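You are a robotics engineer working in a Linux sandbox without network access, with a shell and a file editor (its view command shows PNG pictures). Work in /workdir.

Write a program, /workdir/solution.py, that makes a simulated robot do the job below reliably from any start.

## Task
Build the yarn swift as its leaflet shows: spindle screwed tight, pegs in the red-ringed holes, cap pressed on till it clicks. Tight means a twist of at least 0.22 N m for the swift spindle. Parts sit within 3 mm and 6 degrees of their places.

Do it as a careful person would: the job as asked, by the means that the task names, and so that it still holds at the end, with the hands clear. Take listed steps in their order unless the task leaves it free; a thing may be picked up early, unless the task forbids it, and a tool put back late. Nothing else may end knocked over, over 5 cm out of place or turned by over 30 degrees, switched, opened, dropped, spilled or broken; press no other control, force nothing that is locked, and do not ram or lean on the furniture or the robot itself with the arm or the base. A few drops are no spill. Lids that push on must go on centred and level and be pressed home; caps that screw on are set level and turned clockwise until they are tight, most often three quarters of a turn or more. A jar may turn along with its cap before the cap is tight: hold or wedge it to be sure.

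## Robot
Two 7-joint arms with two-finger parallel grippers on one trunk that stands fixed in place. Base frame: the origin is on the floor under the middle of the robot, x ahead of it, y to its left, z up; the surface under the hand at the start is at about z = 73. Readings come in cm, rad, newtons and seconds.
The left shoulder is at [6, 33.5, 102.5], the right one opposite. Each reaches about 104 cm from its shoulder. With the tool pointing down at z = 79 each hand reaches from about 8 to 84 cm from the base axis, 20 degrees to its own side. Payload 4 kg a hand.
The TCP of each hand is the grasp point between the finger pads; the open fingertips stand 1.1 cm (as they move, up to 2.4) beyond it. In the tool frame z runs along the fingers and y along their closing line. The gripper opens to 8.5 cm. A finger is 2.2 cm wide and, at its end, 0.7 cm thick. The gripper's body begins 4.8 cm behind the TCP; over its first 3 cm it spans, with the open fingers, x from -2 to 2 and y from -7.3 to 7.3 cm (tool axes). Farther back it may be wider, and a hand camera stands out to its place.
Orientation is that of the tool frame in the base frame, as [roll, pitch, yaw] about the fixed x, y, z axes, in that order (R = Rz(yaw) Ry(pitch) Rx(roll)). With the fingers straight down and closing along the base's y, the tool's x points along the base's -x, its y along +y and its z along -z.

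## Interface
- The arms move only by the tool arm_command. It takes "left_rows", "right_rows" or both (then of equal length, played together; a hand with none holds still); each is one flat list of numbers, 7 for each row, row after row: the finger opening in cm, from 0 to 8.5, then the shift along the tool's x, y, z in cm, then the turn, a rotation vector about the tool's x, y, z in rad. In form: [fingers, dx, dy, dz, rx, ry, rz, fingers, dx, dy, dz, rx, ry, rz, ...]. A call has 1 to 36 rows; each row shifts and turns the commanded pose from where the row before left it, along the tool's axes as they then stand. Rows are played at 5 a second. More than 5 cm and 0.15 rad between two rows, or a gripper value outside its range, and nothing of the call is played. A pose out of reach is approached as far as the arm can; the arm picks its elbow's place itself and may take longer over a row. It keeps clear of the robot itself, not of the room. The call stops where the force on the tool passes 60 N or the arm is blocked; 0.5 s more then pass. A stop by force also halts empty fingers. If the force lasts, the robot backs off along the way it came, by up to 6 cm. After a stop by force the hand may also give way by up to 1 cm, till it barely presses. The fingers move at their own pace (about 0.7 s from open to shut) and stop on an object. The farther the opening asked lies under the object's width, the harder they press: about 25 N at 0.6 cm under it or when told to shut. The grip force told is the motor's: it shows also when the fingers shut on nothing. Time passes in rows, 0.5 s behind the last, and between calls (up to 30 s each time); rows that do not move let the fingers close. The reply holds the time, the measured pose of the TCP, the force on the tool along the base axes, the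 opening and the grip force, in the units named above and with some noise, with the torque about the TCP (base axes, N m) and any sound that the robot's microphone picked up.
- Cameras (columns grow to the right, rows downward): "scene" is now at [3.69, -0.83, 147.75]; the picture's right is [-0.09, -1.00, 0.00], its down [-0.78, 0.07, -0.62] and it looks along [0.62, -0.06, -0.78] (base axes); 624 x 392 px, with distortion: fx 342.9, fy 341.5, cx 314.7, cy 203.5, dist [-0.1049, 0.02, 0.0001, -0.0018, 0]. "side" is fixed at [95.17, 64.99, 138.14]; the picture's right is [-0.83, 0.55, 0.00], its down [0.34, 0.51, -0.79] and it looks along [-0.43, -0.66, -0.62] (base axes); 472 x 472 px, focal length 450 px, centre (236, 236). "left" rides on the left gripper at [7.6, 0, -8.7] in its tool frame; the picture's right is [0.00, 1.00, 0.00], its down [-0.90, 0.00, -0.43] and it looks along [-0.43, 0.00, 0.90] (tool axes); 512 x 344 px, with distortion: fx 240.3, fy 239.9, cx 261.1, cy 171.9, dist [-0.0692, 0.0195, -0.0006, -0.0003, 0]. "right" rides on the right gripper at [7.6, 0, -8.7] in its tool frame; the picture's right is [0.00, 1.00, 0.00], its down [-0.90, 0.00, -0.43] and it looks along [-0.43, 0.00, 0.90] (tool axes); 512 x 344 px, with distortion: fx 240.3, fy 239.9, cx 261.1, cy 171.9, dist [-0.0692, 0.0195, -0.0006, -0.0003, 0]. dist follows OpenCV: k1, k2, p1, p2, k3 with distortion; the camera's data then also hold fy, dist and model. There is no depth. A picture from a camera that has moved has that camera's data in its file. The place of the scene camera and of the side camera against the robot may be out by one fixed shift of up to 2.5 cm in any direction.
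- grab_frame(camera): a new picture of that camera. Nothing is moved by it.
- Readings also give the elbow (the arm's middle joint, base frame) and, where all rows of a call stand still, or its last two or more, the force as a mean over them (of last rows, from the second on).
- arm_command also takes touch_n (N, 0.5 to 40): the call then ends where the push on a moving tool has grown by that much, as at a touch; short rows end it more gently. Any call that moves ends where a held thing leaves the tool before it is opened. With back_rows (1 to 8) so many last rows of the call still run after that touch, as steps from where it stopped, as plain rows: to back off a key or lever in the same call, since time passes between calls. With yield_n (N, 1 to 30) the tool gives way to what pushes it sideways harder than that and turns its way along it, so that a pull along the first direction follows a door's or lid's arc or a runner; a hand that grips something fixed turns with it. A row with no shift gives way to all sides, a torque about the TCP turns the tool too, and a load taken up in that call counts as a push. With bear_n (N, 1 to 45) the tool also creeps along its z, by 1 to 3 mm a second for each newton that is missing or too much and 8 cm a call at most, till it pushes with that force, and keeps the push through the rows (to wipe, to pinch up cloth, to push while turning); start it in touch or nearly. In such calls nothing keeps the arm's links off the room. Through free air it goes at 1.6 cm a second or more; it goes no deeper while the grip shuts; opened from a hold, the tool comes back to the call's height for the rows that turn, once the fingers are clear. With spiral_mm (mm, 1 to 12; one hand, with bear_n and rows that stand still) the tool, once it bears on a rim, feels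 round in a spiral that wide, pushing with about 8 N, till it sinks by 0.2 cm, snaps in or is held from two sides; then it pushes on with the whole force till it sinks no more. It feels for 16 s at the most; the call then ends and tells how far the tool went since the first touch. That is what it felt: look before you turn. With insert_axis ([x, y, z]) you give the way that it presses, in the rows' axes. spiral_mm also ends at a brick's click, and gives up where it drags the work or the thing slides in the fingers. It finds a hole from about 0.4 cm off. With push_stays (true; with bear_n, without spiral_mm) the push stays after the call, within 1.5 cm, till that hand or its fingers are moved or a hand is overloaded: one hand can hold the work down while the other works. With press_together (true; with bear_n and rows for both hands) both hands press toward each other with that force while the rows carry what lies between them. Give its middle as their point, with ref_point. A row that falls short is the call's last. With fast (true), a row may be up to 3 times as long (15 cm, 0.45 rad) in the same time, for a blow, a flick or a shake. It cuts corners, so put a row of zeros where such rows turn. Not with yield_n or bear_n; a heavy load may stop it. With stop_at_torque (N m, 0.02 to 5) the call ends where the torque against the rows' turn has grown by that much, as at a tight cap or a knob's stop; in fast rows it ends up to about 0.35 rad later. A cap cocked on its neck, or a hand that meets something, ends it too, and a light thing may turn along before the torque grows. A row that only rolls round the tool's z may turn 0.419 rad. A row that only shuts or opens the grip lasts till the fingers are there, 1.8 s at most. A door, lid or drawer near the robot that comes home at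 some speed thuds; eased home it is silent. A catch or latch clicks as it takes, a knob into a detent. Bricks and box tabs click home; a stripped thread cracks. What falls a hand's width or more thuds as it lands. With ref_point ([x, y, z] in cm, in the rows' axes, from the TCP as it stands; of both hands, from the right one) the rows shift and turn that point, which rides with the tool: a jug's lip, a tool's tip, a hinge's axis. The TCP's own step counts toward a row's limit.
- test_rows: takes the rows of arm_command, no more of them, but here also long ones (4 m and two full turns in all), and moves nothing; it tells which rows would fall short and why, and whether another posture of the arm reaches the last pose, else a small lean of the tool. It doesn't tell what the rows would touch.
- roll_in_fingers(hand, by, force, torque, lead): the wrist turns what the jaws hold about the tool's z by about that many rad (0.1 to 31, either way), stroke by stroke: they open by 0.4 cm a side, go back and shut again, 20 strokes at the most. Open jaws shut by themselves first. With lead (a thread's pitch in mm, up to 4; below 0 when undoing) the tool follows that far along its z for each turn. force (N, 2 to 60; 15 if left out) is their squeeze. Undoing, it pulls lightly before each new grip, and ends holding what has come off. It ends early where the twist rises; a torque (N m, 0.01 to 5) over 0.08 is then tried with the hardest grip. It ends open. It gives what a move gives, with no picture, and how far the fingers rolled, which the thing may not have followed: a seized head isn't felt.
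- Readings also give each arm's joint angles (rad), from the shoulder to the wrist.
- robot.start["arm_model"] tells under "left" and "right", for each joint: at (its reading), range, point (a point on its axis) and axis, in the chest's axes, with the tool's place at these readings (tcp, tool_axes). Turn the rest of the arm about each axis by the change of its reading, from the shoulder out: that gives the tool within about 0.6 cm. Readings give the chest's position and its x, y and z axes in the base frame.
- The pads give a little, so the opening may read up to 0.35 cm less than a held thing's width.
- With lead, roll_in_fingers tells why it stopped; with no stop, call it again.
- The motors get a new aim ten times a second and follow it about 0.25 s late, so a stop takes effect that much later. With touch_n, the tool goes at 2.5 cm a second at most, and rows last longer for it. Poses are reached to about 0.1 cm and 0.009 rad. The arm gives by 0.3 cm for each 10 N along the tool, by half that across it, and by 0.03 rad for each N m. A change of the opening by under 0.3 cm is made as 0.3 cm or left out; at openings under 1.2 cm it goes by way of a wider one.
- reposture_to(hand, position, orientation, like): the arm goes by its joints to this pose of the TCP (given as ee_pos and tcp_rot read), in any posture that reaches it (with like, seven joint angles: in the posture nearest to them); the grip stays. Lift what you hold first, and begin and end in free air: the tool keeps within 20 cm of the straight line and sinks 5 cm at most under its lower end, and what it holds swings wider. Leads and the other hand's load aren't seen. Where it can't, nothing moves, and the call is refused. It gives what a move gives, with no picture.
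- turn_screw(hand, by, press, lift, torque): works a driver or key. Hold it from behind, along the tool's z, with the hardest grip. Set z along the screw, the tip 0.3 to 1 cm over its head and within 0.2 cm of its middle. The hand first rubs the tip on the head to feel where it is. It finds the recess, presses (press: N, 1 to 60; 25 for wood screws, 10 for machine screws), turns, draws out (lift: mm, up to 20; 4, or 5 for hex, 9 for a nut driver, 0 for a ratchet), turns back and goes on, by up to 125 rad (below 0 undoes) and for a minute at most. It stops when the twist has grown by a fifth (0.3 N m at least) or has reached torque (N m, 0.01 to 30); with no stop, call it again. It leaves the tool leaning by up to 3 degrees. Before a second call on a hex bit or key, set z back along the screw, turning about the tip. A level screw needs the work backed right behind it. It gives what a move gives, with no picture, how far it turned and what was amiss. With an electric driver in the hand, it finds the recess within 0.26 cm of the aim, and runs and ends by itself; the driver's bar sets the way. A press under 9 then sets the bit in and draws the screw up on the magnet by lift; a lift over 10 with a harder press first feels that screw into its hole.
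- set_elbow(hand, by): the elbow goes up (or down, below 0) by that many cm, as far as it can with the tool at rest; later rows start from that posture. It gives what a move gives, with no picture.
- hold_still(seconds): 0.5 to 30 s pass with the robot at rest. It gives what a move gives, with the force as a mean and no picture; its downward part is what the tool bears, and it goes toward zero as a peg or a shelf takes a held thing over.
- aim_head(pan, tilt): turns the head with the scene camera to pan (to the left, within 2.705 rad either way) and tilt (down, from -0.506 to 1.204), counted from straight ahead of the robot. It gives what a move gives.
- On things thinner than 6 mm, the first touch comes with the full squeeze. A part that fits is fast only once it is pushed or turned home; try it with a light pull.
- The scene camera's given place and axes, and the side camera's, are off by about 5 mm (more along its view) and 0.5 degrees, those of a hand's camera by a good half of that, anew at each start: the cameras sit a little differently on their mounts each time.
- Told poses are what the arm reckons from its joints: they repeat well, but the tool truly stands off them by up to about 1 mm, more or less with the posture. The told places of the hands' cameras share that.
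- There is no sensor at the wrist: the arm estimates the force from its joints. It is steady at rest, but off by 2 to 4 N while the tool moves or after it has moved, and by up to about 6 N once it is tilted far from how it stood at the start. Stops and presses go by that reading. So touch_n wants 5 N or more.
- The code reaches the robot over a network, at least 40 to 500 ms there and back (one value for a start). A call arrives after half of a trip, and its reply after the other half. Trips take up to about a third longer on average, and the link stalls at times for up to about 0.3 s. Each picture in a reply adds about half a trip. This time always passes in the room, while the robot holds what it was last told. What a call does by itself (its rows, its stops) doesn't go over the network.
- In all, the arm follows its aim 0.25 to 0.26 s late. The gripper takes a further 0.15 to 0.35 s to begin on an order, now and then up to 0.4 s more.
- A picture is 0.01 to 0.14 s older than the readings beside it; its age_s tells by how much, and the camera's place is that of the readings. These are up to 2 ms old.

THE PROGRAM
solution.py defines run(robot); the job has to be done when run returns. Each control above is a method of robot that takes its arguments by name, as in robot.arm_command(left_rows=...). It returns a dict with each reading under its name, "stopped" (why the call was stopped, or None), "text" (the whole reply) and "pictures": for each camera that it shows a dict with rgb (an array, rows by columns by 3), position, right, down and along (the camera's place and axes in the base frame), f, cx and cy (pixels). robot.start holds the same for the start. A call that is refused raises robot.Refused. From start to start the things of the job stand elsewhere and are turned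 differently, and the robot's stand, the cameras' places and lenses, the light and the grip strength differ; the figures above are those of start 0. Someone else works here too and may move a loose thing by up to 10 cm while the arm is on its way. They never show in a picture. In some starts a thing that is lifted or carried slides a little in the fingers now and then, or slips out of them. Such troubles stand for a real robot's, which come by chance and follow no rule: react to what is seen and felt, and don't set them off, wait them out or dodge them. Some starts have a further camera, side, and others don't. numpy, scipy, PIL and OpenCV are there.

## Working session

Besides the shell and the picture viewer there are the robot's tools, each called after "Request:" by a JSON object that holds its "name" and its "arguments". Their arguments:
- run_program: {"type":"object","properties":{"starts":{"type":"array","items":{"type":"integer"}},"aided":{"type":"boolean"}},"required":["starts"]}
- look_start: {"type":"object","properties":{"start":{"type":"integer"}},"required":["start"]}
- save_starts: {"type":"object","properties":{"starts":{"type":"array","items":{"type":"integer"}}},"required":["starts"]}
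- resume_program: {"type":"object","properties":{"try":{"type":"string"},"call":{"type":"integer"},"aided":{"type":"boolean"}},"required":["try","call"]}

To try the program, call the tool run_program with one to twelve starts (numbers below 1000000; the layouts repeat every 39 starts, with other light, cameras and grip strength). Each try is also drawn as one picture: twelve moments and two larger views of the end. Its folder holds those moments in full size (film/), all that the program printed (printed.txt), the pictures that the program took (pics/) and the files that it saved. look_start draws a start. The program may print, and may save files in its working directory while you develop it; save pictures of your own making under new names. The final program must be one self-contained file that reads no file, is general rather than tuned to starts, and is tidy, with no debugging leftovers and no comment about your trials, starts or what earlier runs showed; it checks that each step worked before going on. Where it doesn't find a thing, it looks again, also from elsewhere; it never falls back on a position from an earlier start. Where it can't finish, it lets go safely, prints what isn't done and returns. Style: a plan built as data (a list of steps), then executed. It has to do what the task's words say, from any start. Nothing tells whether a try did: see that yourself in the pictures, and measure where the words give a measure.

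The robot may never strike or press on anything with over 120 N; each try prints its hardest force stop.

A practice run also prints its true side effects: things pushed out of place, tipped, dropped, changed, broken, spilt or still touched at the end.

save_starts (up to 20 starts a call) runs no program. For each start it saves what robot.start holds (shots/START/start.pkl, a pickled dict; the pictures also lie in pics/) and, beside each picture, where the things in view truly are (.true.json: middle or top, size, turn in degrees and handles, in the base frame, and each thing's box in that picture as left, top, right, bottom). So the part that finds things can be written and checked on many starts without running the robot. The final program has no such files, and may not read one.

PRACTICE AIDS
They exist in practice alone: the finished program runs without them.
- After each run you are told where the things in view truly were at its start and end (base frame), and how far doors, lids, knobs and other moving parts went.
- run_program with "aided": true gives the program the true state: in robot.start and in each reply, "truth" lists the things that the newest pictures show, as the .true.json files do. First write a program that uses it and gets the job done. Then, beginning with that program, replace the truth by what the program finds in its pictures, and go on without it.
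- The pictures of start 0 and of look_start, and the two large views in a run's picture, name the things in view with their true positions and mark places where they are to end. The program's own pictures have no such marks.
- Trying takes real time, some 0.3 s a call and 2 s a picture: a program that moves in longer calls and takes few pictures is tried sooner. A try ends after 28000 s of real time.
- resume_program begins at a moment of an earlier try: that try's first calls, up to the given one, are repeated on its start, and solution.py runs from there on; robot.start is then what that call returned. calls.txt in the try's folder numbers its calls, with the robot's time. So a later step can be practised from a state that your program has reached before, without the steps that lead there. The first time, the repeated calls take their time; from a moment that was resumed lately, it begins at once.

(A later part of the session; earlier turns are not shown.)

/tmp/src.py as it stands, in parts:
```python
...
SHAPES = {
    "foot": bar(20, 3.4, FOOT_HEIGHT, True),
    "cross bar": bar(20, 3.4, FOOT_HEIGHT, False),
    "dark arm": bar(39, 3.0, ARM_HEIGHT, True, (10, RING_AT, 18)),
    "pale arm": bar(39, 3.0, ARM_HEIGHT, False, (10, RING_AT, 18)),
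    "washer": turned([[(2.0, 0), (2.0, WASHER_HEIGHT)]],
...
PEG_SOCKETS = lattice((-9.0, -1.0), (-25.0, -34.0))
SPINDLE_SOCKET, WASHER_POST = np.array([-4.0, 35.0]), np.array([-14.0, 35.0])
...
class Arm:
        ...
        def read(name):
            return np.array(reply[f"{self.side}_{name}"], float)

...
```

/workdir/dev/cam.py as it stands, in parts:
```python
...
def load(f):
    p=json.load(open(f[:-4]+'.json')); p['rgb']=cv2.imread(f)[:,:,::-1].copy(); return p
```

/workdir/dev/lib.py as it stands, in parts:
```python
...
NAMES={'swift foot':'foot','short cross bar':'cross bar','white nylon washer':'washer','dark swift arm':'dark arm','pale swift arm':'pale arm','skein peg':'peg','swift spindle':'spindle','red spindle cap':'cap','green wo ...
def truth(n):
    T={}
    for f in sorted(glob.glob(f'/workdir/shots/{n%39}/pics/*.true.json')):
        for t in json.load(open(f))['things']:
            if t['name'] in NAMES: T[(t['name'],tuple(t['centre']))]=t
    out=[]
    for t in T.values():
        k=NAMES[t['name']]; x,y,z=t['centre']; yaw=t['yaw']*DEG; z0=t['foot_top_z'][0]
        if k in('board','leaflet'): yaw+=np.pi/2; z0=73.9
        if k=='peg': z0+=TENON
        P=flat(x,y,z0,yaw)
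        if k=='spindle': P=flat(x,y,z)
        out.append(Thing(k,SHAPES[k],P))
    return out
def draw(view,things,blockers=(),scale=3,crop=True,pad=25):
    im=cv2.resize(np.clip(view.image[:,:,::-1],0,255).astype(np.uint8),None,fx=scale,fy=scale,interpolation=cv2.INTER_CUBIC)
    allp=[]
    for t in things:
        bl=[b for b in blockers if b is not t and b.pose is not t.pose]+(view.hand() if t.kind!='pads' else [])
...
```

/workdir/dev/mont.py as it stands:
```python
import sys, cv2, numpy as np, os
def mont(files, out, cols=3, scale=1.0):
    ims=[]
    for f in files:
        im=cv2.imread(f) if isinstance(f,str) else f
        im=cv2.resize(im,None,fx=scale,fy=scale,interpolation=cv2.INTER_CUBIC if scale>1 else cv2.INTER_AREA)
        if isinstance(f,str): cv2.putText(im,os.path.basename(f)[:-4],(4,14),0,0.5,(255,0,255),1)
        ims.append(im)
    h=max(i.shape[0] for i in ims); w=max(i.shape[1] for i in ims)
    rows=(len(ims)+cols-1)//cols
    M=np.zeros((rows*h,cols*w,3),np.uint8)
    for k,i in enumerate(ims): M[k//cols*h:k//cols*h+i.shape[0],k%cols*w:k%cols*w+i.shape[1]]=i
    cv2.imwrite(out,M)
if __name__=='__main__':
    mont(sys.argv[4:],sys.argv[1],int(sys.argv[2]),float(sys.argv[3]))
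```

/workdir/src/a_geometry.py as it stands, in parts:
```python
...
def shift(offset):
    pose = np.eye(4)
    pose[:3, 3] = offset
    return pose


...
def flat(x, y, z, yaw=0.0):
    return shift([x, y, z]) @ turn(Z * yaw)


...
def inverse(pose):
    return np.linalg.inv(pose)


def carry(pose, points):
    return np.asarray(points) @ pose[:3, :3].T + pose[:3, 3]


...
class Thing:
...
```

View /workdir/start0/pics/000_scene.png

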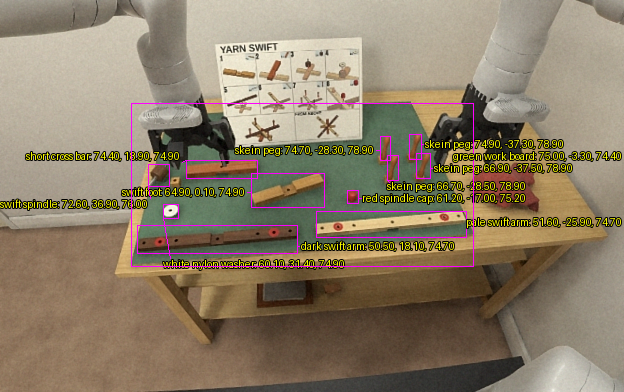

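```bash
cd /workdir; cat > /tmp/t.py <<'E'
exec(open('/workdir/dev/lib.py').read())
for n in range(39):
    T={}
    for f in sorted(glob.glob(f'/workdir/shots/{n}/pics/*.true.json')):
        for t in json.load(open(f))['things']: T[(t['name'],tuple(t['centre']))]=t
    b=[t for t in truth(n) if t.kind=='board'][0]
    s=f'{n:2d} b{b.pose[:2,3].round(0)} '
    for t in T.values():
        k=NAMES.get(t['name'])
        if k in('spindle','cap','foot','washer'):
            l=carry(inverse(b.pose),t['centre']).round(1)
            s+=f" {k[:3]}{l.tolist()}"+(f"{t['yaw']:.0f}" if k in('foot','spindle') else '')
    print(s, sorted({t['name'] for t in T.values() if t['name'] not in NAMES and t['centre'][2]>72 and t['centre'][2]<100})[:4])
print(t)
E
python3 /tmp/t.py | cut -c1-230; cat /tmp/fd.py
```

```text
 0 b[75. -3.]  foo[-10.0, 3.6, 1.0]-71 was[-14.3, 35.0, 1.0] spi[-1.7, 40.2, 2.1]174 cap[-14.0, -13.5, 1.3] []
 1 b[65. -3.]  foo[-7.0, 12.2, 1.0]73 was[-13.7, 35.1, 1.0] spi[-7.0, 35.9, 2.2]146 cap[4.0, -9.8, 1.3] ['red jumper']
 2 b[71.  8.]  foo[-4.0, -3.8, 1.0]76 was[-14.2, 34.9, 1.0] spi[-2.2, 42.4, 2.1]15 cap[0.8, -38.7, 1.3] ['red jumper']
 3 b[74. -3.]  foo[-10.0, 11.4, 1.0]-94 was[-13.9, 35.1, 1.0] spi[-12.2, 41.8, 2.1]-27 cap[-6.4, -41.6, 1.3] ['red jumper']
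 4 b[52.  0.]  foo[-10.9, 5.9, 1.0]-120 was[-14.2, 34.9, 1.0] spi[3.5, 32.3, 2.1]-51 cap[5.6, -39.8, 1.3] ['red jumper']
 5 b[72.  3.]  foo[-5.8, 4.9, 1.0]-14 was[-14.0, 35.0, 1.0] spi[-2.0, 31.5, 2.2]-59 cap[4.0, -31.3, 1.3] []
exec(open('/workdir/dev/lib.py').read())
def survey(n,use=(0,1,2,3)):
    S=shots(f'005_start{n}')
    VH=[[View(s,8.5,CAMERA) for s in S if s['cam']==h] for h in('left','right')]
    VH=[[v[k] for k in use] for v in VH]; V=VH[0]+VH[1]
    t0=time.time()
    for vs in VH:
        m=rough_mount(vs)
        for v in vs: v.mount=m
    R=[vs[0].mount for vs in VH]
    board=find_board(V,73.9)
    found=[Thing('leaflet',SHAPES['leaflet'],board.pose@shift([19,0,0]))]
    for k in BARS:
        t=find(k,V,board,found)
        if t: found.append(t)
        else: print('missing',k)
    t1=time.time()
    M,dz=calibrate(VH,found[1:],found[:1])
    for vs,m in zip(VH,M):
        for v in vs: v.mount=m
    t2=time.time()
    for r,m in zip(R,M): print('   mount',(inverse(CAMERA)@r)[:3,3].round(2),(inverse(CAMERA)@m)[:3,3].round(2),(rotation_vector(inverse(CAMERA)@m)*57).round(2),end='')
    print()
    board=find_board(V,73.9+dz); board,sh,am=refit(board,V,found,(0.5,0.5,0,0,0,0.02),(4,3,2))
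    found=found[:1]+[refit(t.at(shift(Z*dz)@t.pose),V,[o for o in found if o is not t],(0.5,0.5,0.02,0.002,0.002,0.05),(3,2))[0] for t in found[1:]]
    for k in ['peg']*4+['washer','spindle','cap']:
        t=find(k,V,board,found)
        if t: found.append(t)
        else: print('missing',k)
    print(n,'times',round(t1-t0,1),round(t2-t1,1),round(time.time()-t2,1),'dz',round(dz,2),'board',board.pose[:3,3],round(sh,2))
    return V,board,found
if __name__=='__main__':
  for n in map(int,sys.argv[1:]):
    V,board,found=survey(n)
    T=truth(n); o=''
    for t in found[1:]:
        c=middle_of(t); e=min((length(c-(middle_of(u) if u.kind!='spindle' else place_of(u.pose))) for u in T if u.kind==t.kind),default=-1)
        _,sh,am=refit(t,V,[u for u in found if u is not t],(0,)*6,(2,))
        o+=f'{t.kind[:3]} {e:.2f}/{sh:.2f}'+(f' z{t.pose[2,2]:.1f}' if t.pose[2,2]<0.9 else '')+' | '
    print('   ',o)
    ims=[draw(v,found[1:]+[board],found,scale=2,crop=False) for v in V]
    mont(ims,f'/tmp/f{n}.png',2)Traceback (most recent call last):
  File "/tmp/t.py", line 6, in <module>
    b=[t for t in truth(n) if t.kind=='board'][0]
      ~~~~~~~~~~~~~~~~~~~~~~~~~~~~~~~~~~~~~~~~^^^
IndexError: list index out of range
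```

```bash
cd /workdir; ls shots/6/pics; python3 - <<'E'
import json,glob
for n in (6,0):
  for f in sorted(glob.glob(f'/workdir/shots/{n}/pics/*.true.json')):
    print(f,[t['name'] for t in json.load(open(f))['things']])
print(json.load(open(f))['things'][0])
E
```

```text
000_left.json
000_left.png
000_left.true.json
000_right.json
000_right.png
000_right.true.json
000_scene.json
000_scene.png
000_scene.true.json
000_side.json
000_side.png
000_side.true.json
/workdir/shots/6/pics/000_left.true.json ['swift foot', 'short cross bar', 'white nylon washer', 'dark swift arm', 'pale swift arm', 'skein peg', 'skein peg', 'skein peg', 'skein peg', 'swift spindle', 'red spindle cap', 'red jumper']
/workdir/shots/6/pics/000_right.true.json ['swift foot', 'short cross bar', 'white nylon washer', 'dark swift arm', 'pale swift arm', 'skein peg', 'skein peg', 'skein peg', 'skein peg', 'swift spindle', 'red spindle cap', 'red jumper']
/workdir/shots/6/pics/000_scene.true.json ['swift foot', 'short cross bar', 'white nylon washer', 'dark swift arm', 'pale swift arm', 'skein peg', 'skein peg', 'skein peg', 'skein peg', 'swift spindle', 'red spindle cap', 'red jumper']
/workdir/shots/6/pics/000_side.true.json ['swift foot', 'short cross bar', 'white nylon washer', 'dark swift arm', 'pale swift arm', 'skein peg', 'skein peg', 'skein peg', 'skein peg', 'swift spindle', 'red spindle cap', 'red jumper']
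/workdir/shots/0/pics/000_left.true.json ['swift foot', 'short cross bar', 'white nylon washer', 'dark swift arm', 'pale swift arm', 'skein peg', 'skein peg', 'skein peg', 'skein peg', 'swift spindle', 'red spindle cap', 'green work board']
/workdir/shots/0/pics/000_right.true.json ['swift foot', 'short cross bar', 'white nylon washer', 'dark swift arm', 'pale swift arm', 'skein peg', 'skein peg', 'skein peg', 'skein peg', 'swift spindle', 'red spindle cap', 'green work board']
/workdir/shots/0/pics/000_scene.true.json ['swift foot', 'short cross bar', 'white nylon washer', 'dark swift arm', 'pale swift arm', 'skein peg', 'skein peg', 'skein peg', 'skein peg', 'swift spindle', 'red spindle cap', 'green work board']
/workdir/shots/0/pics/000_side.true.json ['swift foot', 'short cross bar', 'white nylon washer', 'dark swift arm', 'pale swift arm', 'skein peg', 'skein peg', 'skein peg', 'skein peg', 'swift spindle', 'red spindle cap', 'green work board']
{'name': 'swift foot', 'centre': [64.9, 0.1, 74.9], 'size': [20.0, 3.4, 2.0], 'yaw': -71.0, 'tilt': 0, 'foot_top_z': [73.9, 75.9], 'box': [144, 236, 226, 291]}
```

```bash
cd /workdir; python3 - <<'E'
s=open('dev/lib.py').read()
s=s.replace("""        out.append(Thing(k,SHAPES[k],P))
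    return out""","""        out.append(Thing(k,SHAPES[k],P))
    if not any(t.kind=='board' for t in out):
        p=np.array([t.pose[:2,3] for t in out if t.kind=='peg']); w=[t.pose[:2,3] for t in out if t.kind=='washer'][0]
        a=w-p.mean(0); b=WASHER_POST-PEG_SOCKETS.mean(0); yaw=np.arctan2(a[1],a[0])-np.arctan2(b[1],b[0])
        P=flat(*p.mean(0),73.9,yaw)@shift([*-PEG_SOCKETS.mean(0),0]); out.append(Thing('board',SHAPES['board'],P))
    return out""")
open('dev/lib.py','w').write(s)
E
python3 /tmp/t.py | cut -c1-200
```

```text
 0 b[75. -3.]  foo[-10.0, 3.6, 1.0]-71 was[-14.3, 35.0, 1.0] spi[-1.7, 40.2, 2.1]174 cap[-14.0, -13.5, 1.3] []
 1 b[65. -3.]  foo[-7.0, 12.2, 1.0]73 was[-13.7, 35.1, 1.0] spi[-7.0, 35.9, 2.2]146 cap[4.0, -9.8, 1.3] ['red jumper']
 2 b[71.  8.]  foo[-4.0, -3.8, 1.0]76 was[-14.2, 34.9, 1.0] spi[-2.2, 42.4, 2.1]15 cap[0.8, -38.7, 1.3] ['red jumper']
 3 b[74. -3.]  foo[-10.0, 11.4, 1.0]-94 was[-13.9, 35.1, 1.0] spi[-12.2, 41.8, 2.1]-27 cap[-6.4, -41.6, 1.3] ['red jumper']
 4 b[52.  0.]  foo[-10.9, 5.9, 1.0]-120 was[-14.2, 34.9, 1.0] spi[3.5, 32.3, 2.1]-51 cap[5.6, -39.8, 1.3] ['red jumper']
 5 b[72.  3.]  foo[-5.8, 4.9, 1.0]-14 was[-14.0, 35.0, 1.0] spi[-2.0, 31.5, 2.2]-59 cap[4.0, -31.3, 1.3] []
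 6 b[73. -8.]  foo[-12.9, -2.3, 1.0]116 was[-14.0, 35.0, 1.0] spi[-12.1, 41.5, 2.1]3 cap[-11.8, -15.4, 1.3] ['red jumper']
 7 b[63.  2.]  foo[-9.5, -4.8, 1.0]32 was[-14.2, 34.9, 1.0] spi[-0.5, 37.8, 2.1]126 cap[1.0, -41.3, 1.3] ['red jumper']
 8 b[65.  3.]  foo[-14.0, -5.4, 1.0]-78 was[-14.2, 34.9, 1.0] spi[5.1, 28.2, 2.1]-10 cap[-6.8, -19.3, 1.3] ['red jumper']
 9 b[ 73. -12.]  foo[-9.4, -2.8, 1.0]5 was[-14.0, 35.1, 1.0] spi[-1.1, 41.0, 2.1]22 cap[-0.6, -20.8, 1.3] []
10 b[69. -8.]  foo[-3.4, 0.9, 1.0]-165 was[-14.0, 35.0, 1.0] spi[-1.8, 37.8, 2.2]55 cap[-13.6, -9.0, 1.3] ['red jumper']
11 b[ 79. -12.]  foo[-3.5, -5.5, 1.0]-65 was[-14.0, 35.0, 1.0] spi[-2.8, 42.1, 2.1]80 cap[-2.9, -30.0, 1.3] ['red jumper']
12 b[70. -3.]  foo[-13.8, 10.8, 1.0]-87 was[-14.1, 35.0, 1.0] spi[-16.8, 41.0, 2.1]-44 cap[5.8, -17.1, 1.3] []
13 b[ 78. -12.]  foo[-5.5, -3.9, 1.0]145 was[-14.0, 35.0, 1.0] spi[-8.0, 42.0, 2.1]-91 cap[-19.5, -25.1, 1.3] ['red jumper']
14 b[56. -3.]  foo[-16.6, -4.5, 1.0]88 was[-14.2, 35.0, 1.0] spi[-22.5, 39.1, 2.1]121 cap[-2.3, -16.7, 1.3] ['red jumper']
15 b[ 71. -13.]  foo[-6.7, -3.6, 1.0]99 was[-13.9, 34.9, 1.0] spi[-0.3, 41.5, 2.1]79 cap[-0.4, -40.5, 1.3] ['red jumper']
16 b[53. -3.]  foo[-14.1, -4.4, 1.0]71 was[-14.0, 35.0, 1.0] spi[-4.7, 41.3, 2.1]81 cap[-15.4, -22.1, 1.3] ['red jumper']
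17 b[ 74. -13.]  foo[-6.8, 5.7, 1.0]48 was[-14.0, 35.0, 1.0] spi[-5.1, 42.4, 2.1]-10 cap[-15.3, -40.4, 1.3] ['red jumper']
18 b[74.  3.]  foo[-3.7, -5.5, 1.0]85 was[-14.0, 35.0, 1.0] spi[-0.5, 33.8, 2.1]91 cap[-15.6, -38.6, 1.3] []
19 b[74. -7.]  foo[-3.0, -2.8, 1.0]148 was[-14.0, 35.0, 1.0] spi[4.8, 34.1, 2.1]-143 cap[0.6, -42.3, 1.3] ['red jumper']
20 b[68.  3.]  foo[-3.4, -5.4, 1.0]178 was[-13.9, 35.0, 1.0] spi[-2.2, 39.9, 2.1]-132 cap[-8.6, -19.9, 1.3] ['red jumper']
21 b[78. -7.]  foo[-11.7, 4.2, 1.0]145 was[-14.0, 35.0, 1.0] spi[-10.9, 26.4, 2.1]2 cap[-18.0, -18.5, 1.3] ['red jumper']
22 b[73.  8.]  foo[-3.2, -3.8, 1.0]64 was[-14.2, 35.0, 1.0] spi[7.7, 26.0, 2.1]-142 cap[5.5, -40.9, 1.3] ['red jumper']
23 b[76. -9.]  foo[-4.6, 8.5, 1.0]17 was[-14.1, 35.0, 1.0] spi[0.2, 42.0, 2.1]-120 cap[-2.8, -20.3, 1.3] ['red jumper']
24 b[67. -8.]  foo[-2.5, -1.2, 1.0]36 was[-14.0, 35.0, 1.0] spi[-6.7, 37.7, 2.1]-15 cap[4.5, -41.6, 1.3] ['red jumper']
25 b[66.  2.]  foo[1.0, 4.5, 1.0]62 was[-14.0, 35.0, 1.0] spi[3.8, 31.6, 2.1]56 cap[-5.4, -16.1, 1.3] []
26 b[70. -7.]  foo[-13.2, -4.5, 1.0]-47 was[-14.1, 35.0, 1.0] spi[0.7, 37.7, 2.1]-75 cap[-4.0, -16.5, 1.3] ['red jumper']
27 b[75.  2.]  foo[-0.9, 11.8, 1.0]-44 was[-14.0, 35.0, 1.0] spi[3.8, 33.1, 2.1]100 cap[-13.8, -21.8, 1.3] ['red jumper']
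28 b[60.  1.]  foo[-2.8, 10.2, 1.0]-4 was[-13.8, 35.2, 1.0] spi[-0.9, 31.5, 2.1]-15 cap[-3.5, -16.4, 1.3] ['red jumper']
29 b[ 76. -12.]  foo[1.4, 4.1, 1.0]-84 was[-14.0, 35.1, 1.0] spi[3.1, 36.2, 2.1]84 cap[-1.6, -40.8, 1.3] []
30 b[ 79. -13.]  foo[-9.7, 6.8, 1.0]-117 was[-14.0, 35.0, 1.0] spi[0.1, 39.3, 2.1]173 cap[-9.4, -47.6, 0.4] ['red jumper']
31 b[77. -7.]  foo[-15.4, -4.8, 1.0]65 was[-14.0, 35.0, 1.0] spi[-0.8, 36.8, 2.1]-99 cap[-4.7, -29.4, 1.3] ['red jumper']
32 b[74.  3.]  foo[-8.6, 1.8, 1.0]4 was[-14.0, 35.0, 1.0] spi[-1.9, 41.5, 2.1]2 cap[-18.8, -17.6, 1.3] []
33 b[70.  2.]  foo[3.8, 7.5, 1.0]96 was[-13.9, 35.1, 1.0] spi[-5.3, 39.8, 2.1]-115 cap[-12.3, -10.3, 1.3] ['red jumper']
34 b[64. -8.]  foo[-9.4, 9.5, 1.0]-64 was[-14.1, 34.8, 1.0] spi[-7.3, 35.3, 2.3]-173 cap[2.2, -16.6, 1.3] ['red jumper']
35 b[66. -2.]  foo[-11.1, 4.9, 1.0]168 was[-13.7, 35.1, 1.0] spi[-0.8, 39.2, 2.1]-176 cap[-1.9, -15.4, 1.3] ['red jumper']
36 b[73. -9.]  foo[-3.4, -4.1, 1.0]102 was[-14.0, 35.0, 1.0] spi[3.5, 34.3, 2.1]31 cap[4.7, -35.1, 1.3] ['red jumper']
37 b[72.  0.]  foo[-4.9, 4.5, 1.0]-16 was[-14.1, 34.9, 1.0] spi[-4.5, 31.6, 2.2]-101 cap[-5.6, -11.6, 1.3] ['red jumper']
38 b[68. -7.]  foo[2.2, -1.4, 1.0]-105 was[-14.0, 35.0, 1.0] spi[3.1, 20.7, 2.1]86 cap[8.9, -31.2, 1.3] []
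{'name': 'yarn swift leaflet', 'centre': [87.6, -7.0, 87.2], 'size': [42.0, 19.3, 26.5], 'yaw': -90.0, 'tilt': 0, 'foot_top_z': [73.9, 100.4], 'box': [280, 46, 472, 284]}
```

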